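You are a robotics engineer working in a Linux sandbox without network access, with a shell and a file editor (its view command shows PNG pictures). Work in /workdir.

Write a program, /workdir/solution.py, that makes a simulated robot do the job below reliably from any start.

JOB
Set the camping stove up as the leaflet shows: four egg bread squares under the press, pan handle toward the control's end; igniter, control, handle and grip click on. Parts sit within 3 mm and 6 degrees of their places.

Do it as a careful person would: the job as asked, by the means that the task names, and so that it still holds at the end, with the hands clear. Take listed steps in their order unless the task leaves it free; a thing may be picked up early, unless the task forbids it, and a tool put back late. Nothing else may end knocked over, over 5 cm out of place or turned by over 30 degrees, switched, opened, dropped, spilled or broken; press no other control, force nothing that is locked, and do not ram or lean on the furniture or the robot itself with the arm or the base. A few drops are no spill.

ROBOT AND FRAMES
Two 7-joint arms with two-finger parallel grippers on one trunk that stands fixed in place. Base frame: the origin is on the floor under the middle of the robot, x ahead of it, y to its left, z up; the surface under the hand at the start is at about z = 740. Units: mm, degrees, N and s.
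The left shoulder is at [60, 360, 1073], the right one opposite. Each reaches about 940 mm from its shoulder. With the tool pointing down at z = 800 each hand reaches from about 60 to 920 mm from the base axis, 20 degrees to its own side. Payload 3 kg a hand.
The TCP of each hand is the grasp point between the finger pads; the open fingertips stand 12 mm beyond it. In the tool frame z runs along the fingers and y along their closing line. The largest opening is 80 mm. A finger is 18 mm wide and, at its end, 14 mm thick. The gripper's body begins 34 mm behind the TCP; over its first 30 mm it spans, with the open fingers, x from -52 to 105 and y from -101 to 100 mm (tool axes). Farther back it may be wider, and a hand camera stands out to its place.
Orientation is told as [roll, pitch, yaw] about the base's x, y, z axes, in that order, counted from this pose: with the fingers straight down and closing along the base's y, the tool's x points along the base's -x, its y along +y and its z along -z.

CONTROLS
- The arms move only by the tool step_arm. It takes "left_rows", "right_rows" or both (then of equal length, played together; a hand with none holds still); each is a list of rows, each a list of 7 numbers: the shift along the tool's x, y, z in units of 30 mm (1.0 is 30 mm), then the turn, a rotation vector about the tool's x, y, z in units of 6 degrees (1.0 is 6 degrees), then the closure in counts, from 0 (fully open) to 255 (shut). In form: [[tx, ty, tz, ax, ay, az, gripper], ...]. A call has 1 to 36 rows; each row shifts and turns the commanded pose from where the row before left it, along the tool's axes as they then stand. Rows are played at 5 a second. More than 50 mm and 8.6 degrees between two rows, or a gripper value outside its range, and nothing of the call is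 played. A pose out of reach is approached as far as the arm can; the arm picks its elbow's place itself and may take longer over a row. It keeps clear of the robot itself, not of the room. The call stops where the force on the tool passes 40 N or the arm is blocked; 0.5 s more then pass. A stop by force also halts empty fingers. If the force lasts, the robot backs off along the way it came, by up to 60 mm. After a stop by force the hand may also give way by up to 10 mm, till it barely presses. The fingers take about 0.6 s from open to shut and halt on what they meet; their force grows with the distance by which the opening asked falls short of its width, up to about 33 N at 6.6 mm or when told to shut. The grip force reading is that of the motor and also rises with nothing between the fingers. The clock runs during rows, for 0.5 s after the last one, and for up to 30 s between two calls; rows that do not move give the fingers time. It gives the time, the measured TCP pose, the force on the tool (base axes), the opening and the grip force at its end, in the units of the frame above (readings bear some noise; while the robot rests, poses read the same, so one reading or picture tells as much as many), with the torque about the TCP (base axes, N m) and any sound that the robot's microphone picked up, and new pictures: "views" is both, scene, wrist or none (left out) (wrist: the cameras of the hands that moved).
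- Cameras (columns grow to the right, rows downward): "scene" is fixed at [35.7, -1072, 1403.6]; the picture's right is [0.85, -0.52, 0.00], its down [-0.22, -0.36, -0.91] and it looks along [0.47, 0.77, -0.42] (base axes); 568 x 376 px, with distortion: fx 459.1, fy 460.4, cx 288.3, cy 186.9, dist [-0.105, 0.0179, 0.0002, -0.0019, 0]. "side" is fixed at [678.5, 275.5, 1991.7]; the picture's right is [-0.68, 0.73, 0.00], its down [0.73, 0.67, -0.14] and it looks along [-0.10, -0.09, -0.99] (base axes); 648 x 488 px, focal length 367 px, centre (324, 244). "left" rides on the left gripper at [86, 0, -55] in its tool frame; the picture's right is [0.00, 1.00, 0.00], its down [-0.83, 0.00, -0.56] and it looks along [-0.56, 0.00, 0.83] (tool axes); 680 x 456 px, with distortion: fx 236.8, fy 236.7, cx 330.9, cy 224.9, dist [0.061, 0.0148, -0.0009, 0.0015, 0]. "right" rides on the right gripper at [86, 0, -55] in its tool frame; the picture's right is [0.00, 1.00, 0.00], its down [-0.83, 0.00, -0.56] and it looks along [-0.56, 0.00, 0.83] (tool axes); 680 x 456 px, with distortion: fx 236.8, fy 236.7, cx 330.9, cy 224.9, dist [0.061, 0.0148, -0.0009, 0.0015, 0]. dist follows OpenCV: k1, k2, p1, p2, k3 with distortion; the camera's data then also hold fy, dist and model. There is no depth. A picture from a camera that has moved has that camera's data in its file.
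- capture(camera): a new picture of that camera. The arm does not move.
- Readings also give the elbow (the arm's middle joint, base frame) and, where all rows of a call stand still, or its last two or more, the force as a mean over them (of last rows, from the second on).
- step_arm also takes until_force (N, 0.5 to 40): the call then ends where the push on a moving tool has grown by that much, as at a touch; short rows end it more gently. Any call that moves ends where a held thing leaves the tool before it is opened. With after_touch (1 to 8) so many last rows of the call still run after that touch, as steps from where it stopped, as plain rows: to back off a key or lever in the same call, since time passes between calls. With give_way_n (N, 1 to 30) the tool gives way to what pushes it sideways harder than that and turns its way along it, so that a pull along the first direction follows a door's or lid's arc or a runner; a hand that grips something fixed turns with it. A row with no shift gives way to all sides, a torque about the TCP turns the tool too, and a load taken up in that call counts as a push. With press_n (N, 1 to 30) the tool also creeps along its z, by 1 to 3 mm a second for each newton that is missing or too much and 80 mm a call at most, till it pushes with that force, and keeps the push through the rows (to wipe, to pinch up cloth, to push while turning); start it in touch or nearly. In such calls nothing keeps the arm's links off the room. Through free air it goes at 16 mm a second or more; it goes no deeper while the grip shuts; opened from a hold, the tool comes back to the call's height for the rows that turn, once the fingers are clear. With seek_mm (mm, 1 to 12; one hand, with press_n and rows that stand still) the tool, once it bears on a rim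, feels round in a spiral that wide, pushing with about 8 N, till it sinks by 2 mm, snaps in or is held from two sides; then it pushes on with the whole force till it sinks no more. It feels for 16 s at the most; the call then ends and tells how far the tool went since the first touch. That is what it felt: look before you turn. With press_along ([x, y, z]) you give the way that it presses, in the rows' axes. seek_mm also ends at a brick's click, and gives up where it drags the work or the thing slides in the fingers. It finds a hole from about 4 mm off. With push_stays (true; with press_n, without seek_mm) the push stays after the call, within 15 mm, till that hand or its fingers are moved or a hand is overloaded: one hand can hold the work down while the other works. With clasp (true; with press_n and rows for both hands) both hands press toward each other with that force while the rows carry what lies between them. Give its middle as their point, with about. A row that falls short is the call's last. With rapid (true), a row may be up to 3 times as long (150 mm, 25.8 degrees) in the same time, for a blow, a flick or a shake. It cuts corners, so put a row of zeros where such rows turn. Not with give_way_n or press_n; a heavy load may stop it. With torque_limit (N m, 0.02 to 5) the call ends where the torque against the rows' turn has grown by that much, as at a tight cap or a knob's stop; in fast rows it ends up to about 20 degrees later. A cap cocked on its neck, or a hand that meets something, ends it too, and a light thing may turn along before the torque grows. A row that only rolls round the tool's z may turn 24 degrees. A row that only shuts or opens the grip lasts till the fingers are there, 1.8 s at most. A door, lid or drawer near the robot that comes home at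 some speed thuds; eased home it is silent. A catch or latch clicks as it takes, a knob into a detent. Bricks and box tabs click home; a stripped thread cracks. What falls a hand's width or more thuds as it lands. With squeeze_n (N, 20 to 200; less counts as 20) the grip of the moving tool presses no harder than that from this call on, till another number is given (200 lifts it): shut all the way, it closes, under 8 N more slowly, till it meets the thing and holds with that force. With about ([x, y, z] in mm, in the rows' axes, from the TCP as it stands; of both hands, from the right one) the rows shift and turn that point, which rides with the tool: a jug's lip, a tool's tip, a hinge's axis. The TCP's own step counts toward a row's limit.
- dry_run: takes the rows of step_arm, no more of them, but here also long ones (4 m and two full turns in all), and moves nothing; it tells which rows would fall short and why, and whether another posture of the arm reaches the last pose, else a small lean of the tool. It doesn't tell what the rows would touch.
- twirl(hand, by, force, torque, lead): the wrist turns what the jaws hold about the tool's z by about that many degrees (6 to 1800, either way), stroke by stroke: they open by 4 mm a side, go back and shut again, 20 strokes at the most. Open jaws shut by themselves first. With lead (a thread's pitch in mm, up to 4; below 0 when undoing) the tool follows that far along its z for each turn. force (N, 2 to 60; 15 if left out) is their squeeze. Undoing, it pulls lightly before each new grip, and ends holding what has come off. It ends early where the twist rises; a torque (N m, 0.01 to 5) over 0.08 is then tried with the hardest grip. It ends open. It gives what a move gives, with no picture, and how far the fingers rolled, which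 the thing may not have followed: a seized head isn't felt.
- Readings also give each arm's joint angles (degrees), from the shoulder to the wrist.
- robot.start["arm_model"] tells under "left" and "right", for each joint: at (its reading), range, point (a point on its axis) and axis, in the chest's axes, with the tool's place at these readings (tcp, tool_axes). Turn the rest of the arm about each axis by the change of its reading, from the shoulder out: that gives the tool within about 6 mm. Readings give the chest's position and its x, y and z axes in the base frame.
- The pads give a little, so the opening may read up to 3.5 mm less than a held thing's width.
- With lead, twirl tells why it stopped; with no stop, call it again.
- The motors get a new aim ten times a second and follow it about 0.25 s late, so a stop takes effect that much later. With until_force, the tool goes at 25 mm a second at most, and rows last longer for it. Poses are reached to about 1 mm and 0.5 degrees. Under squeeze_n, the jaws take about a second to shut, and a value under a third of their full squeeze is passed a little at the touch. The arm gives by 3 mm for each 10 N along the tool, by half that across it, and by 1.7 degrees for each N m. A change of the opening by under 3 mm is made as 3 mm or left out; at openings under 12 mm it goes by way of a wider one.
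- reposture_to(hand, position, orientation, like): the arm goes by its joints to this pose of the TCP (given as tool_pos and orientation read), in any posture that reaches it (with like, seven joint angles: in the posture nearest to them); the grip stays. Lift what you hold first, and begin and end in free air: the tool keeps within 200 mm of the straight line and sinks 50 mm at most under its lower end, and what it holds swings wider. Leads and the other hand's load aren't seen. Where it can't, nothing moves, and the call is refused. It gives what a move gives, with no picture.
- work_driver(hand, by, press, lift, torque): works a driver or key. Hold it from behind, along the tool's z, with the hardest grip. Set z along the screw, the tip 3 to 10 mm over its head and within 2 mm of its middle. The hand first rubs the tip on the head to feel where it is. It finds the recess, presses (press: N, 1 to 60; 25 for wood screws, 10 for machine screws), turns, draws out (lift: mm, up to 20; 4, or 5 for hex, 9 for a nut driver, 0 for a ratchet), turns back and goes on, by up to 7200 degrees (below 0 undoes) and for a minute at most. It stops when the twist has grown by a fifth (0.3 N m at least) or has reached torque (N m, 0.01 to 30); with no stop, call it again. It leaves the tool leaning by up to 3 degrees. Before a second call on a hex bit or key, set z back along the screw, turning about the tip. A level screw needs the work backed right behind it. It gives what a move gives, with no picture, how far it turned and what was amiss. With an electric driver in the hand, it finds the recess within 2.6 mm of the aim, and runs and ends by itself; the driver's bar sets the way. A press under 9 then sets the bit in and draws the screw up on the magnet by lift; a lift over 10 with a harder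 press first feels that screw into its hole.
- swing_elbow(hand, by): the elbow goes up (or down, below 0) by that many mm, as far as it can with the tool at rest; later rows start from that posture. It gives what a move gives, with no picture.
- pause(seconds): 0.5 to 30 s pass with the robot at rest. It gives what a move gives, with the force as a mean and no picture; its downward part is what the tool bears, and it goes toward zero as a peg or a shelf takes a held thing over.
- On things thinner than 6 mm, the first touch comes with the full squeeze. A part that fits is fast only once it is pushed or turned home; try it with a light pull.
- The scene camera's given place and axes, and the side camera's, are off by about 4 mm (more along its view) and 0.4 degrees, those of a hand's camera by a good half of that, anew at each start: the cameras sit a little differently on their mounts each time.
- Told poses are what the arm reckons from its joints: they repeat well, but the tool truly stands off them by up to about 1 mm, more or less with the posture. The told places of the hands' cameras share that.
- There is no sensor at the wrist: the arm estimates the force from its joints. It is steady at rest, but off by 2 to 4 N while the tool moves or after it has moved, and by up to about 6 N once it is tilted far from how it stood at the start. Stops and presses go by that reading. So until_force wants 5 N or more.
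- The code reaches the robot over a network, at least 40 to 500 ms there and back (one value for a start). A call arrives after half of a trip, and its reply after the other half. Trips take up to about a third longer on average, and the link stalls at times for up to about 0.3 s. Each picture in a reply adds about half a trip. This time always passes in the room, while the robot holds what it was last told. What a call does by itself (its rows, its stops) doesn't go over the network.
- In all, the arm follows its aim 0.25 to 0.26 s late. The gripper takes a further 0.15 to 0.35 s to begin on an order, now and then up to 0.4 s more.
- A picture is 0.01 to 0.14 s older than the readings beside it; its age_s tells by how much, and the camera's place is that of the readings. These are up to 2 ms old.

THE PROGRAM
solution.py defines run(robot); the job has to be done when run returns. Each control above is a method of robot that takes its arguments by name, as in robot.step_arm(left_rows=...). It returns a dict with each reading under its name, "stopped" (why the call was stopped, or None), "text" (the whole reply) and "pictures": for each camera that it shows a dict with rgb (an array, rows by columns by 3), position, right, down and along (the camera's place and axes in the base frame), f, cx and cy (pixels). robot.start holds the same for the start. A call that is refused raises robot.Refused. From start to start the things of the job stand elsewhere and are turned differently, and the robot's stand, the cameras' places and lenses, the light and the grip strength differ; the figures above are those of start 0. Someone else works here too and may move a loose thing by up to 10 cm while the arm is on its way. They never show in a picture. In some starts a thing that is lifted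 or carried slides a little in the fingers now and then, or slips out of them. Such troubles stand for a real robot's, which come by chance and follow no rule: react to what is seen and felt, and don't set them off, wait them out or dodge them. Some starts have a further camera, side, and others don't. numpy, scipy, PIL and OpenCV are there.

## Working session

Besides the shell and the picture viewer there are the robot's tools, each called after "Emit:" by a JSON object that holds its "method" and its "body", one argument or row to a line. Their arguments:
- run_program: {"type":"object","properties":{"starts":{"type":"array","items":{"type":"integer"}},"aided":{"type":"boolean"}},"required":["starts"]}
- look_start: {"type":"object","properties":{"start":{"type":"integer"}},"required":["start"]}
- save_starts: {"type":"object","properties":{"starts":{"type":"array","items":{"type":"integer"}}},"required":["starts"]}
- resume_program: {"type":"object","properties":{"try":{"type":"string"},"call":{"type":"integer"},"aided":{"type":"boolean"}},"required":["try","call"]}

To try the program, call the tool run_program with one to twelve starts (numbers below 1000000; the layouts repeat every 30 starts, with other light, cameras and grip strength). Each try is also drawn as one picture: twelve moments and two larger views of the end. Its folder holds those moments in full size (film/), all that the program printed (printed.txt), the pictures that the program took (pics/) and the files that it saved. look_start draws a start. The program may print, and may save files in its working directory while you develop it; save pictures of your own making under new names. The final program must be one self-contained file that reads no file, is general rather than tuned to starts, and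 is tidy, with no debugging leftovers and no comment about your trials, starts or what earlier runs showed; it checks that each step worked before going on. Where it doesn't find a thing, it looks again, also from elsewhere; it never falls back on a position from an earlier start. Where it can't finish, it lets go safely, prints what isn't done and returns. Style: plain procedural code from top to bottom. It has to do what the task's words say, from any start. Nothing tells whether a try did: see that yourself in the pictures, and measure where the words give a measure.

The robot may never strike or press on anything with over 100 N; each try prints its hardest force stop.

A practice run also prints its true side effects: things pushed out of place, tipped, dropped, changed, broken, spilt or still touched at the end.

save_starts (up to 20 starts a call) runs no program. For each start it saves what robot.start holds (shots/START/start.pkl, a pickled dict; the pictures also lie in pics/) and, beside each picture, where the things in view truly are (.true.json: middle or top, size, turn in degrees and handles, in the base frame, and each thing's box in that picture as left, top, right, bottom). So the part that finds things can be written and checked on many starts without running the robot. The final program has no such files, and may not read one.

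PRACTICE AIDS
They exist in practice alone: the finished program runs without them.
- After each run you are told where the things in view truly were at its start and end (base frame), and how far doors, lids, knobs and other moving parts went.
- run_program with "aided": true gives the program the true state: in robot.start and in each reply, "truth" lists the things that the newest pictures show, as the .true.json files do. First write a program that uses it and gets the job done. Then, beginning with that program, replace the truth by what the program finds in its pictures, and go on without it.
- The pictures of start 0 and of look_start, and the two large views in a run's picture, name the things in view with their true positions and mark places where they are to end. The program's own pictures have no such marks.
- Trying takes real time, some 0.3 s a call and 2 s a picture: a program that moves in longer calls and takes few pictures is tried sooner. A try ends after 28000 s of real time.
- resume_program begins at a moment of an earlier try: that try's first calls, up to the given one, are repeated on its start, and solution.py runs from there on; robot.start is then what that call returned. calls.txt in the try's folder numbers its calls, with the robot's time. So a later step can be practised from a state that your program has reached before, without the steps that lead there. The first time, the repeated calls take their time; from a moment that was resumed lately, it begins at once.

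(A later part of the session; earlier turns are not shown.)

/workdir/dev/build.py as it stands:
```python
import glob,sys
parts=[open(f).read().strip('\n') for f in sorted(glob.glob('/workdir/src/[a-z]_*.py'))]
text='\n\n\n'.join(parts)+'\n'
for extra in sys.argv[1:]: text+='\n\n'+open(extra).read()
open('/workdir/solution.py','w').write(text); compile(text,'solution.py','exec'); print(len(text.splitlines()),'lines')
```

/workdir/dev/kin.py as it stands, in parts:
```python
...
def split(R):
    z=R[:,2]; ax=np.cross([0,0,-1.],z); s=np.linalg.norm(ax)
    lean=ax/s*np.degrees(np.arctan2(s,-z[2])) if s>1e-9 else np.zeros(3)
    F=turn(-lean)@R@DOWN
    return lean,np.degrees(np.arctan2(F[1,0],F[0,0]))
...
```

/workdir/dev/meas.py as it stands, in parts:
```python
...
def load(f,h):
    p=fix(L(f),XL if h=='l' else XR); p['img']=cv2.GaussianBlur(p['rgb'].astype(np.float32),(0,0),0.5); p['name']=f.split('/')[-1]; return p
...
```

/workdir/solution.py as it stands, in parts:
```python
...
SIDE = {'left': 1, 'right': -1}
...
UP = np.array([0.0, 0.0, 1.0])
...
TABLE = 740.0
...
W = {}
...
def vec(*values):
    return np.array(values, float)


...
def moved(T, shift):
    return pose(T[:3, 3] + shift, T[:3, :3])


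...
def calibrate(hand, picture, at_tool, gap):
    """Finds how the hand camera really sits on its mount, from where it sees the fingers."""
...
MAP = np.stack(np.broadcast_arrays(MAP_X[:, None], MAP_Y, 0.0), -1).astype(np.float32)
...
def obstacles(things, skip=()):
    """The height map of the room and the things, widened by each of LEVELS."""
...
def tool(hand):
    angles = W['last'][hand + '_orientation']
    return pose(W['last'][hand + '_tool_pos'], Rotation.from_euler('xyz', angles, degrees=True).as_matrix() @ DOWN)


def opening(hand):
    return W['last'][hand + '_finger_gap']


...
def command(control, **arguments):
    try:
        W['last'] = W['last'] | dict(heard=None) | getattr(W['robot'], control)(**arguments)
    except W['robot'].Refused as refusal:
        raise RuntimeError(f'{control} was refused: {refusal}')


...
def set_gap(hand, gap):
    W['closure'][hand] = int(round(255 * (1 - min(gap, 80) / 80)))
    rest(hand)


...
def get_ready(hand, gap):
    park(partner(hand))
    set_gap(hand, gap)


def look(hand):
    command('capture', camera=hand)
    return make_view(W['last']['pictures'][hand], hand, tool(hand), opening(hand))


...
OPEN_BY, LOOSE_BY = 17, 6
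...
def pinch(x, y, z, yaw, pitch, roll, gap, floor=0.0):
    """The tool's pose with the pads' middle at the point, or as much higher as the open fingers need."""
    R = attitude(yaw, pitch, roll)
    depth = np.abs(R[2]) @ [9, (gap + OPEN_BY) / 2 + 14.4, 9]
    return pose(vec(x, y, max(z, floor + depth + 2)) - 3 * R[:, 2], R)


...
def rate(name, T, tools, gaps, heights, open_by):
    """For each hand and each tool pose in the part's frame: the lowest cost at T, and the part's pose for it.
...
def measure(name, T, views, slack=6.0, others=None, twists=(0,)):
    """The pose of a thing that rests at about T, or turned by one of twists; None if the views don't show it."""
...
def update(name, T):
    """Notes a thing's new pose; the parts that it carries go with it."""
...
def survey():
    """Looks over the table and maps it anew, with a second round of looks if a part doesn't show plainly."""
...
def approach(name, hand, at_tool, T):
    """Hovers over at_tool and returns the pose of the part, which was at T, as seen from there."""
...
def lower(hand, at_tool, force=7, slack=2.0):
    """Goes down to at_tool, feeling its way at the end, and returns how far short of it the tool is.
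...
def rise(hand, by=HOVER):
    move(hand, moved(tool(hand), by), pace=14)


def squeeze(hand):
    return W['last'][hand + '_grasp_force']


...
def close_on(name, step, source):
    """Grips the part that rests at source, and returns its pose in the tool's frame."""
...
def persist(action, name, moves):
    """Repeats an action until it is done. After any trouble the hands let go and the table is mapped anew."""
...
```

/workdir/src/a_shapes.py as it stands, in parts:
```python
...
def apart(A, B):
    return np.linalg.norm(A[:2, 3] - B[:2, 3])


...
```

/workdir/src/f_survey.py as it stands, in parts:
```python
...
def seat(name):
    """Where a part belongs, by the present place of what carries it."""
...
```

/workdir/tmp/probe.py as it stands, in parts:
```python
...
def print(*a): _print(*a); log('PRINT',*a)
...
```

View /workdir/tmp/a.png

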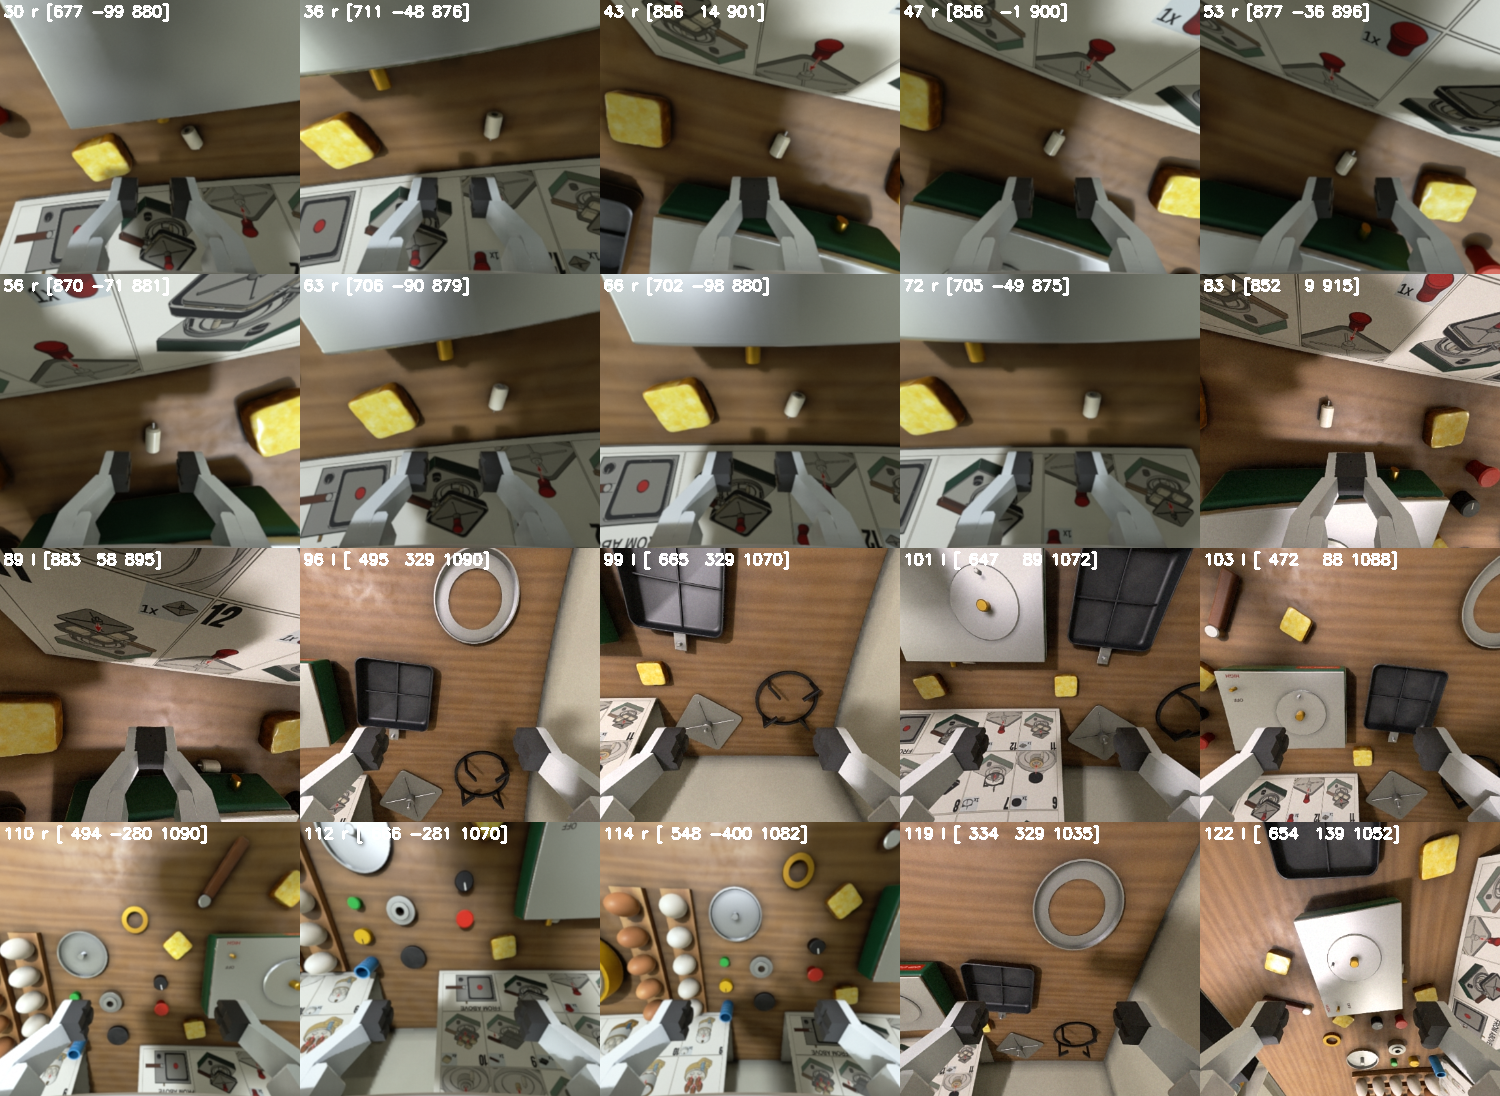

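```bash
cd /workdir
cat > tmp/probe6.py <<'E'
def run(robot):
    W.clear()
    W.update(robot=robot,last=dict(robot.start),lens={},closure=dict.fromkeys(SIDE,0),clicked=False,load=None,unsure=True,
             things={},fitted=[],fallen={'igniter'},trying=[],failed=[],room=np.full(MAP.shape[:2],TABLE,np.float32))
    W['shoulder']={h:vec(60,360*SIDE[h],1073) for h in SIDE}
    for h in SIDE:
        set_gap(h,80); command('capture',camera=h); calibrate(h,W['last']['pictures'][h],tool(h),opening(h))
    global cramped_grips
    cg=cramped_grips
    def cramped_grips(*a): print('cramped grips asked'); return cg(*a)
    print(persist(advance,'igniter',18), W['fitted'])
E
python3 dev/build.py tmp/probe6.py
```

```text
2102 lines
```

Emit:
{"method": "resume_program", "body": {
  "try": "061_start105",
  "call": 83
}}

```text
start 105: the program ran to its end; ended at 298 s after 77 calls; force stops 0; side effects: none; picture: runs/062_start105/film.png
truly, at the start (base frame, mm): camping stove middle [642.0, -40.0, 778.0], turned -90.0 degrees; drip bowl middle [610.0, 426.0, 747.0], turned -9.0 degrees; burner base middle [462.0, 14.0, 751.0], turned -106.0 degrees; flame ring middle [647.0, -262.0, 745.0], turned -69.0 degrees; flame cover middle [789.0, -343.0, 747.0], turned 101.0 degrees; pot stand middle [828.0, 417.0, 763.0], turned -94.0 degrees; griddle pan middle [546.0, 203.0, 756.0], turned -90.0 degrees; egg bread square middle [757.0, 142.0, 749.0], turned -110.0 degrees; egg bread square middle [791.0, 20.0, 749.0], turned -105.0 degrees; egg bread square middle [780.0, -56.0, 749.0], turned -90.0 degrees; egg bread square middle [799.0, -177.0, 749.0], turned -93.0 degrees; bread press middle [909.0, 206.0, 757.0], turned -179.0 degrees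; igniter middle [453.0, -297.0, 747.0], turned 143.0 degrees; gas control middle [568.0, -235.0, 750.0], turned -168.0 degrees; griddle handle middle [439.0, -228.0, 748.0], turned 9.0 degrees; press grip middle [724.0, -225.0, 753.0], turned -51.0 degrees
truly, at the end (base frame, mm): camping stove middle [642.0, -40.0, 778.0], turned -90.0 degrees; drip bowl middle [610.0, 426.0, 747.0], turned -9.0 degrees; burner base middle [462.0, 14.0, 751.0], turned -106.0 degrees; flame ring middle [647.0, -262.0, 745.0], turned -69.0 degrees; flame cover middle [789.0, -343.0, 747.0], turned 101.0 degrees; pot stand middle [828.0, 417.0, 763.0], turned -94.0 degrees; griddle pan middle [546.0, 203.0, 756.0], turned -90.0 degrees; egg bread square middle [757.0, 142.0, 749.0], turned -110.0 degrees; egg bread square middle [791.0, 20.0, 749.0], turned -105.0 degrees; egg bread square middle [780.0, -56.0, 749.0], turned -90.0 degrees; egg bread square middle [799.0, -177.0, 749.0], turned -93.0 degrees; bread press middle [909.0, 206.0, 757.0], turned -179.0 degrees; igniter middle [595.0, -10.0, 814.0], turned -49.0 degrees; gas control middle [568.0, -235.0, 750.0], turned -168.0 degrees; griddle handle middle [439.0, -228.0, 748.0], turned 9.0 degrees; press grip middle [724.0, -225.0, 753.0], turned -51.0 degrees
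True ['stove', 'igniter']
```

```bash
cd /workdir; cat >> tmp/probe6.py <<'E'
_sp=shift_part
def shift_part(name,avoid=None,further_grips=()):
    if not further_grips and apart(W['things'][name],seat(name))<14: return False
    return _sp(name,avoid,further_grips)
_tk=take
def take(name,step):
    r=_tk(name,step); print('take',step['hand'],step['take'][:3,3].round(1),step['final'],r); return r
E
python3 dev/build.py tmp/probe6.py
```

```text
2109 lines
```

Emit:
{"method": "resume_program", "body": {
  "try": "061_start105",
  "call": 83
}}

```text
start 105: the program ran to its end; ended at 421 s after 130 calls; force stops 0; side effects: none; picture: runs/063_start105/film.png
truly, at the start (base frame, mm): camping stove middle [642.0, -40.0, 778.0], turned -90.0 degrees; drip bowl middle [610.0, 426.0, 747.0], turned -9.0 degrees; burner base middle [462.0, 14.0, 751.0], turned -106.0 degrees; flame ring middle [647.0, -262.0, 745.0], turned -69.0 degrees; flame cover middle [789.0, -343.0, 747.0], turned 101.0 degrees; pot stand middle [828.0, 417.0, 763.0], turned -94.0 degrees; griddle pan middle [546.0, 203.0, 756.0], turned -90.0 degrees; egg bread square middle [757.0, 142.0, 749.0], turned -110.0 degrees; egg bread square middle [791.0, 20.0, 749.0], turned -105.0 degrees; egg bread square middle [780.0, -56.0, 749.0], turned -90.0 degrees; egg bread square middle [799.0, -177.0, 749.0], turned -93.0 degrees; bread press middle [909.0, 206.0, 757.0], turned -179.0 degrees; igniter middle [453.0, -297.0, 747.0], turned 143.0 degrees; gas control middle [568.0, -235.0, 750.0], turned -168.0 degrees; griddle handle middle [439.0, -228.0, 748.0], turned 9.0 degrees; press grip middle [724.0, -225.0, 753.0], turned -51.0 degrees
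truly, at the end (base frame, mm): camping stove middle [642.0, -40.0, 778.0], turned -90.0 degrees; drip bowl middle [610.0, 426.0, 747.0], turned -9.0 degrees; burner base middle [462.0, 14.0, 751.0], turned -106.0 degrees; flame ring middle [647.0, -262.0, 745.0], turned -69.0 degrees; flame cover middle [789.0, -343.0, 747.0], turned 101.0 degrees; pot stand middle [828.0, 417.0, 763.0], turned -94.0 degrees; griddle pan middle [546.0, 203.0, 756.0], turned -90.0 degrees; egg bread square middle [757.0, 142.0, 749.0], turned -110.0 degrees; egg bread square middle [791.0, 20.0, 749.0], turned -105.0 degrees; egg bread square middle [780.0, -56.0, 749.0], turned -90.0 degrees; egg bread square middle [799.0, -177.0, 749.0], turned -93.0 degrees; bread press middle [909.0, 206.0, 757.0], turned -179.0 degrees; igniter middle [595.0, -10.0, 814.0], turned 64.0 degrees; gas control middle [568.0, -235.0, 750.0], turned -168.0 degrees; griddle handle middle [439.0, -228.0, 748.0], turned 9.0 degrees; press grip middle [724.0, -225.0, 753.0], turned -51.0 degrees
cramped grips asked
igniter: it is no longer in the hand
cramped grips asked
take right [ 0.3  0.  15. ] True True
True ['stove', 'igniter']
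```

```bash
cd /workdir; python3 dev/build.py >/dev/null; ls runs/063_start105/pics | grep png | tr '\n' ' '; grep -n capture runs/063_start105/calls.txt | tr '\n' ';'; python3 - <<'E'
import glob,cv2,numpy as np,json
fs=sorted(glob.glob('runs/063_start105/pics/*.png'),key=lambda f:int(f.split('/')[-1].split('_')[0]))
T=[]
for f in fs:
    p=np.array(json.load(open(f[:-4]+'.json'))['position'])
    if p[2]<990:
        im=cv2.resize(cv2.imread(f)[150:410,200:460],(380,380),interpolation=cv2.INTER_CUBIC); cv2.putText(im,f.split('/')[-1][:-4]+str(p.round().astype(int)),(3,16),0,.5,(0,0,255),2); T.append(im)
while len(T)%4: T.append(T[0]*0)
cv2.imwrite('tmp/a.png',np.vstack([np.hstack(T[i:i+4]) for i in range(0,len(T),4)]))
E
```

```text
107_left.png 109_right.png 113_left.png 116_left.png 118_left.png 121_left.png 129_right.png 131_right.png 135_right.png 141_left.png 145_left.png 147_left.png 156_right.png 160_right.png 163_right.png 175_left.png 181_left.png 188_left.png 190_left.png 192_left.png 194_left.png 202_right.png 204_right.png 206_right.png 212_left.png 215_left.png 217_left.png 226_right.png 229_right.png 233_right.png 238_right.png 243_right.png 245_right.png 5:5 7.5 s capture;7:7 10.3 s capture;9:9 13.3 s capture;11:11 15.9 s capture;17:17 26.2 s capture;19:19 28.8 s capture;21:21 31.4 s capture;25:25 50.4 s capture;30:30 57.1 s capture;33:33 61.2 s capture;38:38 67.6 s capture;51:51 92.7 s capture;56:56 99.4 s capture;60:60 106.1 s capture;65:65 112.5 s capture;70:70 119.7 s capture;75:75 126.7 s capture;78:78 130.3 s capture;85:85 140.6 s capture;87:87 142.4 s capture;90:90 144.7 s capture;93:93 148.5 s capture;95:95 151.5 s capture;97:97 154.1 s capture;104:104 165.4 s capture;106:106 168.0 s capture;109:109 171.8 s capture;114:114 190.4 s capture;117:117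 195.2 s capture;119:119 197.8 s capture;127:127 213.3 s capture;130:130 218.2 s capture;133:133 222.1 s capture;143:143 271.5 s capture;149:149 279.4 s capture;155:155 288.7 s capture;157:157 291.5 s capture;159:159 294.5 s capture;161:161 297.1 s capture;168:168 308.4 s capture;170:170 311.3 s capture;172:172 313.9 s capture;177:177 334.5 s capture;180:180 339.3 s capture;182:182 341.7 s capture;190:190 357.1 s capture;193:193 361.9 s capture;196:196 365.9 s capture;200:200 402.1 s capture;205:205 408.9 s capture;207:207 410.3 s capture;
```

View /workdir/tmp/a.png

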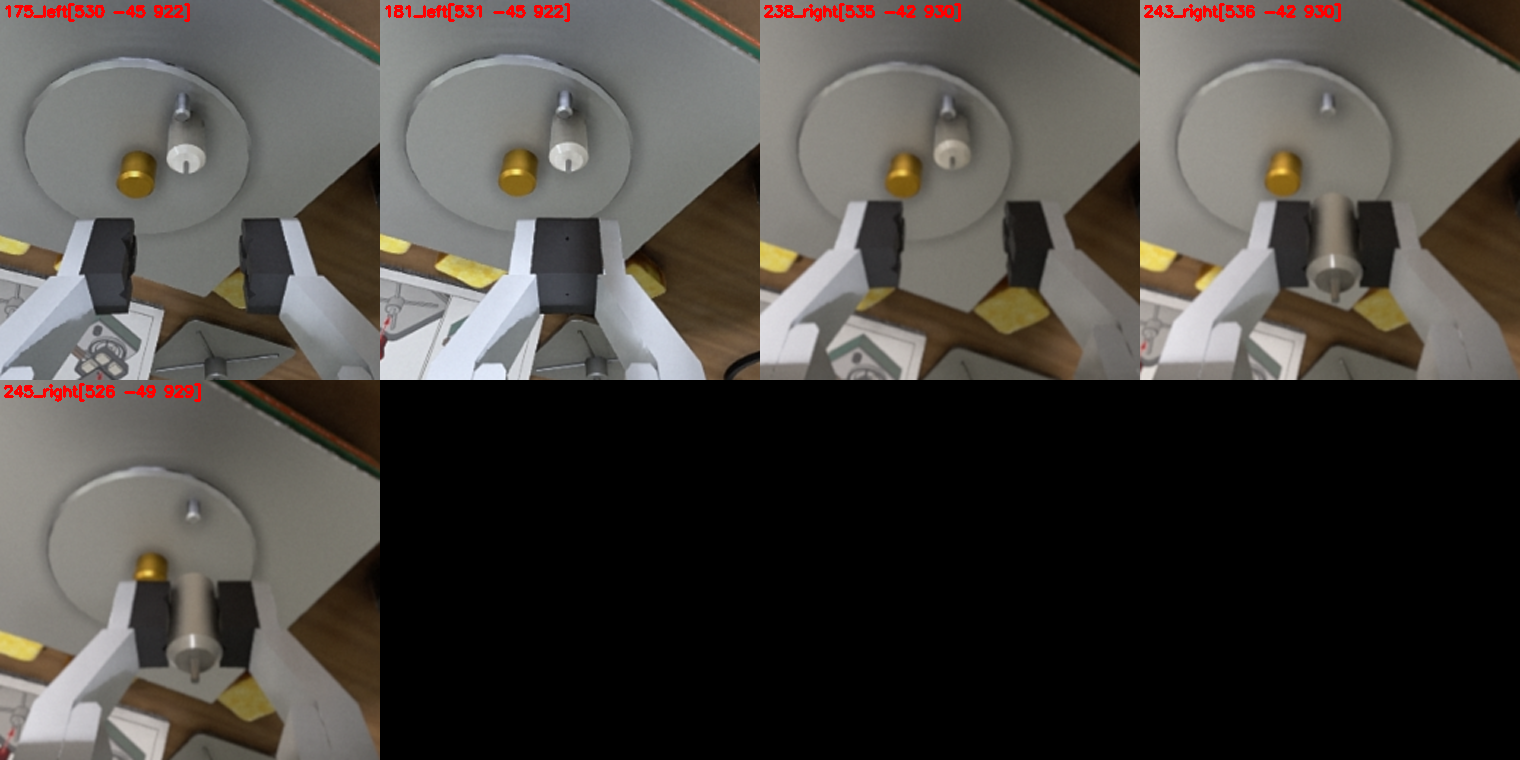

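```bash
cd /workdir; cat > tmp/probe7.py <<'E'
_run=run
def run(robot):
    if robot.start['t']<5: return _run(robot)
    W.clear()
    W.update(robot=robot,last=dict(robot.start),lens={},closure=dict.fromkeys(SIDE,0),clicked=False,load=None,unsure=True,
             things={},fitted=[],fallen={'igniter'},trying=[],failed=[],room=np.full(MAP.shape[:2],TABLE,np.float32))
    W['shoulder']={h:vec(60,360*SIDE[h],1073) for h in SIDE}
    for h in SIDE:
        set_gap(h,80); command('capture',camera=h); calibrate(h,W['last']['pictures'][h],tool(h),opening(h))
    survey(); n='igniter'; hand='left'; get_ready(hand,30)
    for aside,up,pitch in ((5,0,10),(-5,0,10),(5,0,0),(-5,0,0),(5,4,5),(0,7,15),(0,10.5,0),(5,0,10),(7,0,0)):
        T=W['things'][n]; g=pinch(0,0,12,0,pitch,0,13); g=moved(g,aside*g[:3,0]+up*UP)
        cost,src=rate(n,T,g[None],vec(13),obstacles(W['things'],[n]),OPEN_BY)
        if not np.isfinite(cost[0,0]): print(aside,up,pitch,'no room'); continue
        step=dict(take=g,hold=g,gap=13,hand=hand); set_gap(hand,30)
        source=approach(n,hand,src[0,0]@g,src[0,0])
        close_on(n,step,source); at=tool(hand); a=(opening(hand),squeeze(hand))
        rise(hand,50*UP); b=(opening(hand),squeeze(hand)); look(hand)
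        lower(hand,at,5,6); set_gap(hand,23); rise(hand); W['things'][n]=measure(n,source,[look(hand)])
        print(aside,up,pitch,a,b,(W['things'][n]-source)[:3,3].round(1))
E
python3 dev/build.py tmp/probe7.py
```

```text
2111 lines
```

Emit:
{"method": "resume_program", "body": {
  "try": "061_start105",
  "call": 83
}}

```text
start 105: the program ran to its end; ended at 440 s after 178 calls; force stops 0; side effects: none; picture: runs/064_start105/film.png
truly, at the start (base frame, mm): camping stove middle [642.0, -40.0, 778.0], turned -90.0 degrees; drip bowl middle [610.0, 426.0, 747.0], turned -9.0 degrees; burner base middle [462.0, 14.0, 751.0], turned -106.0 degrees; flame ring middle [647.0, -262.0, 745.0], turned -69.0 degrees; flame cover middle [789.0, -343.0, 747.0], turned 101.0 degrees; pot stand middle [828.0, 417.0, 763.0], turned -94.0 degrees; griddle pan middle [546.0, 203.0, 756.0], turned -90.0 degrees; egg bread square middle [757.0, 142.0, 749.0], turned -110.0 degrees; egg bread square middle [791.0, 20.0, 749.0], turned -105.0 degrees; egg bread square middle [780.0, -56.0, 749.0], turned -90.0 degrees; egg bread square middle [799.0, -177.0, 749.0], turned -93.0 degrees; bread press middle [909.0, 206.0, 757.0], turned -179.0 degrees; igniter middle [453.0, -297.0, 747.0], turned 143.0 degrees; gas control middle [568.0, -235.0, 750.0], turned -168.0 degrees; griddle handle middle [439.0, -228.0, 748.0], turned 9.0 degrees; press grip middle [724.0, -225.0, 753.0], turned -51.0 degrees
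truly, at the end (base frame, mm): camping stove middle [642.0, -40.0, 778.0], turned -90.0 degrees; drip bowl middle [610.0, 426.0, 747.0], turned -9.0 degrees; burner base middle [462.0, 14.0, 751.0], turned -106.0 degrees; flame ring middle [647.0, -262.0, 745.0], turned -69.0 degrees; flame cover middle [789.0, -343.0, 747.0], turned 101.0 degrees; pot stand middle [828.0, 417.0, 763.0], turned -94.0 degrees; griddle pan middle [546.0, 203.0, 756.0], turned -90.0 degrees; egg bread square middle [757.0, 142.0, 749.0], turned -110.0 degrees; egg bread square middle [791.0, 20.0, 749.0], turned -105.0 degrees; egg bread square middle [780.0, -56.0, 749.0], turned -90.0 degrees; egg bread square middle [799.0, -177.0, 749.0], turned -93.0 degrees; bread press middle [909.0, 206.0, 757.0], turned -179.0 degrees; igniter middle [603.0, -4.0, 814.0], turned 71.0 degrees; gas control middle [568.0, -235.0, 750.0], turned -168.0 degrees; griddle handle middle [439.0, -228.0, 748.0], turned 9.0 degrees; press grip middle [724.0, -225.0, 753.0], turned -51.0 degrees
5 0 10 (13.6, 28.3) (13.6, 28.1) [-0.6 -0.   0. ]
-5 0 10 no room
5 0 0 (13.6, 27.7) (13.6, 28.5) [-0.3 -0.4  0. ]
-5 0 0 (13.6, 28.4) (13.6, 28.1) [-0.3  0.1  0. ]
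5 4 5 (13.3, 28.1) (13.3, 28.5) [ 0.1 -0.2  0. ]
0 7 15 (13.0, 28.5) (13.0, 28.1) [-0.3  0.6  0. ]
0 10.5 0 (12.8, 28.3) (12.8, 27.4) [ 0.7 -0.8  0. ]
5 0 10 (13.6, 28.2) (13.6, 27.8) [-0.3 -0.9  0. ]
7 0 0 (13.6, 27.8) (13.6, 28.4) [-0.3  0.1  0. ]
```

```bash
cd /workdir; python3 dev/build.py; awk 'length>120' solution.py | wc -l; python3 -m pyflakes solution.py 2>&1 | head; cp solution.py keep/solution065.py; cp -r src keep/src065
```

```text
2089 lines
0
python3.13: No module named pyflakes
```

Emit:
{"method": "run_program", "body": {
  "starts": [135,80,83,84,85,86]
}}

```text
start 135: the program ran to its end; ended at 1015 s after 556 calls; force stops 0; side effects: none; picture: runs/065_start135/film.png
truly, at the start (base frame, mm): camping stove middle [642.0, -40.0, 778.0], turned -90.0 degrees; drip bowl middle [610.0, 426.0, 747.0], turned -9.0 degrees; burner base middle [462.0, 14.0, 751.0], turned -106.0 degrees; flame ring middle [647.0, -262.0, 745.0], turned -69.0 degrees; flame cover middle [789.0, -343.0, 747.0], turned 101.0 degrees; pot stand middle [828.0, 417.0, 763.0], turned -94.0 degrees; griddle pan middle [546.0, 203.0, 756.0], turned -90.0 degrees; egg bread square middle [757.0, 142.0, 749.0], turned -110.0 degrees; egg bread square middle [791.0, 20.0, 749.0], turned -105.0 degrees; egg bread square middle [780.0, -56.0, 749.0], turned -90.0 degrees; egg bread square middle [799.0, -177.0, 749.0], turned -93.0 degrees; bread press middle [909.0, 206.0, 757.0], turned -179.0 degrees; igniter middle [453.0, -297.0, 747.0], turned 143.0 degrees; gas control middle [568.0, -235.0, 750.0], turned -168.0 degrees; griddle handle middle [439.0, -228.0, 748.0], turned 9.0 degrees; press grip middle [724.0, -225.0, 753.0], turned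 -51.0 degrees
truly, at the end (base frame, mm): camping stove middle [642.0, -40.0, 778.0], turned -90.0 degrees; drip bowl middle [634.0, -9.0, 805.0], turned -54.0 degrees; burner base middle [635.0, -9.0, 813.0], turned -92.0 degrees; flame ring middle [635.0, -9.0, 825.0], turned -99.0 degrees; flame cover middle [635.0, -9.0, 833.0], turned 71.0 degrees; pot stand middle [636.0, -10.0, 824.0], turned 0.0 degrees; griddle pan middle [634.0, -26.0, 864.0], turned -90.0 degrees; egg bread square middle [673.0, -49.0, 861.0], turned -90.0 degrees; egg bread square middle [597.0, 27.0, 861.0], turned 90.0 degrees; egg bread square middle [672.0, 26.0, 861.0], turned -90.0 degrees; egg bread square middle [597.0, -48.0, 861.0], turned 1.0 degrees; bread press middle [635.0, -10.0, 887.0], turned 90.0 degrees; igniter middle [595.0, -10.0, 814.0], turned 49.0 degrees; gas control middle [580.0, -128.0, 809.0], turned -89.0 degrees; griddle handle middle [635.0, -161.0, 878.0], turned -90.0 degrees; press grip middle [635.0, -10.0, 905.0], turned -156.0 degrees
The stove is set up.

start 80: the program ran to its end; ended at 1000 s after 541 calls; force stops 0; side effects: none; picture: runs/065_start80/film.png
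truly, at the start (base frame, mm): camping stove middle [646.0, 55.0, 778.0], turned -88.0 degrees; drip bowl middle [642.0, 521.0, 747.0], turned -164.0 degrees; burner base middle [826.0, -288.0, 751.0], turned 111.0 degrees; flame ring middle [695.0, -301.0, 745.0], turned -6.0 degrees; flame cover middle [509.0, -200.0, 747.0], turned 132.0 degrees; pot stand middle [910.0, 522.0, 763.0], turned -112.0 degrees; griddle pan middle [555.0, 323.0, 756.0], turned 179.0 degrees; egg bread square middle [717.0, 263.0, 749.0], turned -55.0 degrees; egg bread square middle [807.0, 71.0, 749.0], turned -96.0 degrees; egg bread square middle [796.0, -6.0, 749.0], turned 155.0 degrees; egg bread square middle [802.0, -93.0, 749.0], turned -35.0 degrees; bread press middle [880.0, 319.0, 757.0], turned -97.0 degrees; igniter middle [509.0, 49.0, 747.0], turned 99.0 degrees; gas control middle [688.0, -156.0, 750.0], turned -165.0 degrees; griddle handle middle [451.0, -79.0, 748.0], turned 153.0 degrees; press grip middle [769.0, -173.0, 753.0], turned 64.0 degrees
truly, at the end (base frame, mm): camping stove middle [646.0, 55.0, 778.0], turned -88.0 degrees; drip bowl middle [638.0, 85.0, 805.0], turned 153.0 degrees; burner base middle [638.0, 85.0, 813.0], turned -36.0 degrees; flame ring middle [638.0, 85.0, 825.0], turned -14.0 degrees; flame cover middle [637.0, 85.0, 833.0], turned 104.0 degrees; pot stand middle [640.0, 85.0, 824.0], turned 3.0 degrees; griddle pan middle [638.0, 69.0, 864.0], turned -88.0 degrees; egg bread square middle [600.0, 122.0, 861.0], turned -88.0 degrees; egg bread square middle [673.0, 124.0, 861.0], turned 92.0 degrees; egg bread square middle [601.0, 46.0, 861.0], turned 2.0 degrees; egg bread square middle [676.0, 49.0, 861.0], turned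 92.0 degrees; bread press middle [638.0, 86.0, 887.0], turned 92.0 degrees; igniter middle [598.0, 84.0, 814.0], turned 28.0 degrees; gas control middle [587.0, -35.0, 809.0], turned -88.0 degrees; griddle handle middle [642.0, -66.0, 878.0], turned -89.0 degrees; press grip middle [638.0, 86.0, 905.0], turned 21.0 degrees
The stove is set up.

start 83: the program ran to its end; ended at 1497 s after 725 calls; force stops 0; side effects: none; picture: runs/065_start83/film.png
truly, at the start (base frame, mm): camping stove middle [653.0, 44.0, 778.0], turned -86.0 degrees; drip bowl middle [619.0, 547.0, 747.0], turned 53.0 degrees; burner base middle [405.0, -201.0, 751.0], turned 51.0 degrees; flame ring middle [638.0, -196.0, 745.0], turned 108.0 degrees; flame cover middle [773.0, -301.0, 747.0], turned 90.0 degrees; pot stand middle [832.0, 519.0, 763.0], turned -82.0 degrees; griddle pan middle [532.0, 290.0, 756.0], turned -3.0 degrees; egg bread square middle [809.0, 176.0, 749.0], turned -81.0 degrees; egg bread square middle [800.0, 101.0, 749.0], turned -93.0 degrees; egg bread square middle [804.0, 18.0, 749.0], turned -77.0 degrees; egg bread square middle [740.0, -135.0, 749.0], turned -85.0 degrees; bread press middle [750.0, 327.0, 757.0], turned -111.0 degrees; igniter middle [462.0, 128.0, 747.0], turned -155.0 degrees; gas control middle [640.0, -114.0, 750.0], turned 89.0 degrees; griddle handle middle [466.0, -9.0, 748.0], turned -134.0 degrees; press grip middle [869.0, -306.0, 753.0], turned -12.0 degrees
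truly, at the end (base frame, mm): camping stove middle [653.0, 44.0, 778.0], turned -86.0 degrees; drip bowl middle [645.0, 74.0, 805.0], turned -3.0 degrees; burner base middle [644.0, 74.0, 813.0], turned 85.0 degrees; flame ring middle [645.0, 73.0, 825.0], turned -37.0 degrees; flame cover middle [644.0, 74.0, 833.0], turned -41.0 degrees; pot stand middle [644.0, 73.0, 824.0], turned 3.0 degrees; griddle pan middle [645.0, 58.0, 864.0], turned -86.0 degrees; egg bread square middle [684.0, 39.0, 861.0], turned 94.0 degrees; egg bread square middle [679.0, 115.0, 861.0], turned 94.0 degrees; egg bread square middle [609.0, 35.0, 861.0], turned -176.0 degrees; egg bread square middle [604.0, 110.0, 861.0], turned -176.0 degrees; bread press middle [644.0, 74.0, 887.0], turned -176.0 degrees; igniter middle [604.0, 71.0, 814.0], turned 95.0 degrees; gas control middle [596.0, -47.0, 809.0], turned -88.0 degrees; griddle handle middle [654.0, -77.0, 878.0], turned -86.0 degrees; press grip middle [644.0, 74.0, 905.0], turned -159.0 degrees
ring: it is no longer in the hand
stand: it is no longer in the hand
The stove is set up.

start 84: the program ran to its end; ended at 1135 s after 554 calls; force stops 0; side effects: none; picture: runs/065_start84/film.png
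truly, at the start (base frame, mm): camping stove middle [536.0, 57.0, 778.0], turned 84.0 degrees; drip bowl middle [637.0, 543.0, 747.0], turned -2.0 degrees; burner base middle [578.0, -182.0, 751.0], turned -61.0 degrees; flame ring middle [701.0, -184.0, 745.0], turned 82.0 degrees; flame cover middle [416.0, -228.0, 747.0], turned 121.0 degrees; pot stand middle [872.0, 506.0, 763.0], turned 105.0 degrees; griddle pan middle [580.0, 326.0, 756.0], turned 21.0 degrees; egg bread square middle [746.0, 185.0, 749.0], turned -99.0 degrees; egg bread square middle [716.0, 17.0, 749.0], turned -72.0 degrees; egg bread square middle [794.0, 17.0, 749.0], turned -87.0 degrees; egg bread square middle [774.0, -91.0, 749.0], turned -104.0 degrees; bread press middle [827.0, 301.0, 757.0], turned -95.0 degrees; igniter middle [511.0, -174.0, 747.0], turned -149.0 degrees; gas control middle [706.0, 92.0, 750.0], turned 82.0 degrees; griddle handle middle [639.0, -107.0, 748.0], turned 2.0 degrees; press grip middle [729.0, -282.0, 753.0], turned -11.0 degrees
truly, at the end (base frame, mm): camping stove middle [536.0, 57.0, 778.0], turned 84.0 degrees; drip bowl middle [540.0, 27.0, 805.0], turned -23.0 degrees; burner base middle [540.0, 27.0, 813.0], turned 24.0 degrees; flame ring middle [540.0, 26.0, 825.0], turned 106.0 degrees; flame cover middle [539.0, 26.0, 833.0], turned 96.0 degrees; pot stand middle [539.0, 27.0, 824.0], turned 176.0 degrees; griddle pan middle [543.0, 43.0, 864.0], turned 84.0 degrees; egg bread square middle [574.0, -14.0, 861.0], turned -96.0 degrees; egg bread square middle [581.0, 59.0, 861.0], turned 174.0 degrees; egg bread square middle [507.0, 69.0, 861.0], turned 84.0 degrees; egg bread square middle [500.0, -8.0, 861.0], turned 84.0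 degrees; bread press middle [539.0, 26.0, 887.0], turned -5.0 degrees; igniter middle [580.0, 22.0, 814.0], turned 84.0 degrees; gas control middle [606.0, 138.0, 809.0], turned 84.0 degrees; griddle handle middle [557.0, 177.0, 878.0], turned 84.0 degrees; press grip middle [539.0, 26.0, 905.0], turned -46.0 degrees
making way: it is no longer where it was
The stove is set up.

start 85: the program ran to its end; ended at 1000 s after 549 calls; force stops 0; side effects: none; picture: runs/065_start85/film.png
truly, at the start (base frame, mm): camping stove middle [642.0, 48.0, 778.0], turned -88.0 degrees; drip bowl middle [567.0, 545.0, 747.0], turned -52.0 degrees; burner base middle [487.0, -224.0, 751.0], turned -130.0 degrees; flame ring middle [732.0, -201.0, 745.0], turned 94.0 degrees; flame cover middle [837.0, -289.0, 747.0], turned 91.0 degrees; pot stand middle [830.0, 472.0, 763.0], turned 5.0 degrees; griddle pan middle [607.0, 298.0, 756.0], turned -16.0 degrees; egg bread square middle [800.0, 167.0, 749.0], turned -87.0 degrees; egg bread square middle [788.0, 100.0, 749.0], turned -93.0 degrees; egg bread square middle [802.0, 19.0, 749.0], turned -87.0 degrees; egg bread square middle [787.0, -63.0, 749.0], turned -92.0 degrees; bread press middle [859.0, 293.0, 757.0], turned -90.0 degrees; igniter middle [500.0, -56.0, 747.0], turned -7.0 degrees; gas control middle [813.0, -136.0, 750.0], turned -104.0 degrees; griddle handle middle [622.0, -146.0, 748.0], turned 11.0 degrees; press grip middle [713.0, -273.0, 753.0], turned 77.0 degrees
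truly, at the end (base frame, mm): camping stove middle [642.0, 48.0, 778.0], turned -88.0 degrees; drip bowl middle [634.0, 78.0, 805.0], turned -110.0 degrees; burner base middle [634.0, 78.0, 813.0], turned -159.0 degrees; flame ring middle [634.0, 78.0, 825.0], turned 51.0 degrees; flame cover middle [634.0, 79.0, 833.0], turned -57.0 degrees; pot stand middle [635.0, 78.0, 824.0], turned 92.0 degrees; griddle pan middle [635.0, 64.0, 864.0], turned -88.0 degrees; egg bread square middle [597.0, 40.0, 861.0], turned 2.0 degrees; egg bread square middle [596.0, 116.0, 861.0], turned -88.0 degrees; egg bread square middle [672.0, 42.0, 861.0], turned 92.0 degrees; egg bread square middle [669.0, 117.0, 861.0], turned -88.0 degrees; bread press middle [633.0, 79.0, 887.0], turned 92.0 degrees; igniter middle [594.0, 77.0, 814.0], turned -25.0 degrees; gas control middle [583.0, -41.0, 809.0], turned -88.0 degrees; griddle handle middle [639.0, -71.0, 878.0], turned -89.0 degrees; press grip middle [633.0, 79.0, 905.0], turned -11.0 degrees
The stove is set up.

start 86: the program ran to its end; ended at 1075 s after 580 calls; force stops 1, the hardest at 40 N; side effects: none; picture: runs/065_start86/film.png
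truly, at the start (base frame, mm): camping stove middle [650.0, 48.0, 778.0], turned -94.0 degrees; drip bowl middle [482.0, 565.0, 747.0], turned 143.0 degrees; burner base middle [439.0, -144.0, 751.0], turned -16.0 degrees; flame ring middle [821.0, -263.0, 745.0], turned -65.0 degrees; flame cover middle [616.0, -176.0, 747.0], turned 0.0 degrees; pot stand middle [865.0, 492.0, 763.0], turned -95.0 degrees; griddle pan middle [630.0, 292.0, 756.0], turned -3.0 degrees; egg bread square middle [804.0, 174.0, 749.0], turned -79.0 degrees; egg bread square middle [472.0, 59.0, 749.0], turned -158.0 degrees; egg bread square middle [800.0, 68.0, 749.0], turned -97.0 degrees; egg bread square middle [805.0, -74.0, 749.0], turned -107.0 degrees; bread press middle [865.0, 310.0, 757.0], turned -99.0 degrees; igniter middle [512.0, -65.0, 747.0], turned -128.0 degrees; gas control middle [701.0, -191.0, 750.0], turned -88.0 degrees; griddle handle middle [681.0, -110.0, 748.0], turned -4.0 degrees; press grip middle [793.0, -184.0, 753.0], turned -5.0 degrees
truly, at the end (base frame, mm): camping stove middle [650.0, 48.0, 778.0], turned -94.0 degrees; drip bowl middle [645.0, 78.0, 805.0], turned 94.0 degrees; burner base middle [646.0, 79.0, 813.0], turned 10.0 degrees; flame ring middle [647.0, 79.0, 825.0], turned -158.0 degrees; flame cover middle [646.0, 78.0, 833.0], turned -95.0 degrees; pot stand middle [646.0, 78.0, 824.0], turned -3.0 degrees; griddle pan middle [644.0, 60.0, 864.0], turned -93.0 degrees; egg bread square middle [611.0, 118.0, 861.0], turned -93.0 degrees; egg bread square middle [685.0, 113.0, 861.0], turned -4.0 degrees; egg bread square middle [605.0, 44.0, 861.0], turned 176.0 degrees; egg bread square middle [680.0, 37.0, 861.0], turned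 -94.0 degrees; bread press middle [644.0, 79.0, 887.0], turned 86.0 degrees; igniter middle [605.0, 81.0, 814.0], turned 16.0 degrees; gas control middle [582.0, -36.0, 809.0], turned -94.0 degrees; griddle handle middle [636.0, -74.0, 878.0], turned -93.0 degrees; press grip middle [644.0, 79.0, 905.0], turned 171.0 degrees
The stove is set up.
```

```bash
cd /workdir; cmp solution.py keep/solution065.py && echo same; cat dev/judge.py; ls runs | tail -8
```

```text
same
"""stdin: lines 'START <the truly-at-the-end text>'; prints misfits in the stove's frame."""
import re,sys,numpy as np
N={'camping stove':'stove','drip bowl':'bowl','burner base':'base','flame ring':'ring','flame cover':'cover','pot stand':'stand','griddle pan':'pan','egg bread square':'bread','bread press':'press','igniter':'igniter','gas control':'control','griddle handle':'handle','press grip':'grip'}
Z=dict(bowl=805,base=813,ring=825,cover=833,stand=824,pan=864,bread=861,press=887,igniter=814,control=809,handle=878,grip=905)
PER=dict(pan=360,handle=360,control=360,stand=90,press=90,bread=90)
R=lambda a: np.array([[np.cos(np.radians(a)),-np.sin(np.radians(a))],[np.sin(np.radians(a)),np.cos(np.radians(a))]])
for line in sys.stdin:
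    if not line.strip(): continue
    P=[]
    for item in line.split(None,1)[1].split(';'):
        w=item.split(); n=w[0]; x,y,z,a=map(float,w[1:5])
        P.append((n,np.array([x,y])-R(a)@{'stove':(0,7),'pan':(16.5,0),'handle':(51.5,0)}.get(n,(0,0)),z,a))
    _,s,_,sa=next(p for p in P if p[0]=='stove'); out=[]
    for n,p,z,a in P:
        if n=='stove': continue
        xy=R(-sa)@(p-s)-dict(igniter=(-30,-40),control=(88,-55),handle=(70,0)).get(n,(-30,0))
        if n=='bread': xy=abs(xy)-37.6
        per=PER.get(n); out.append(f"{n} {np.hypot(*xy):.1f}"+(f"/{(a-sa+per/2)%per-per/2:.0f}" if per else '')+(f" dz{z-Z[n]:.0f}" if abs(z-Z[n])>1 else ''))
    print(line.split()[0],', '.join(out))
063_start105
064_start105
065_start135
065_start80
065_start83
065_start84
065_start85
065_start86
```

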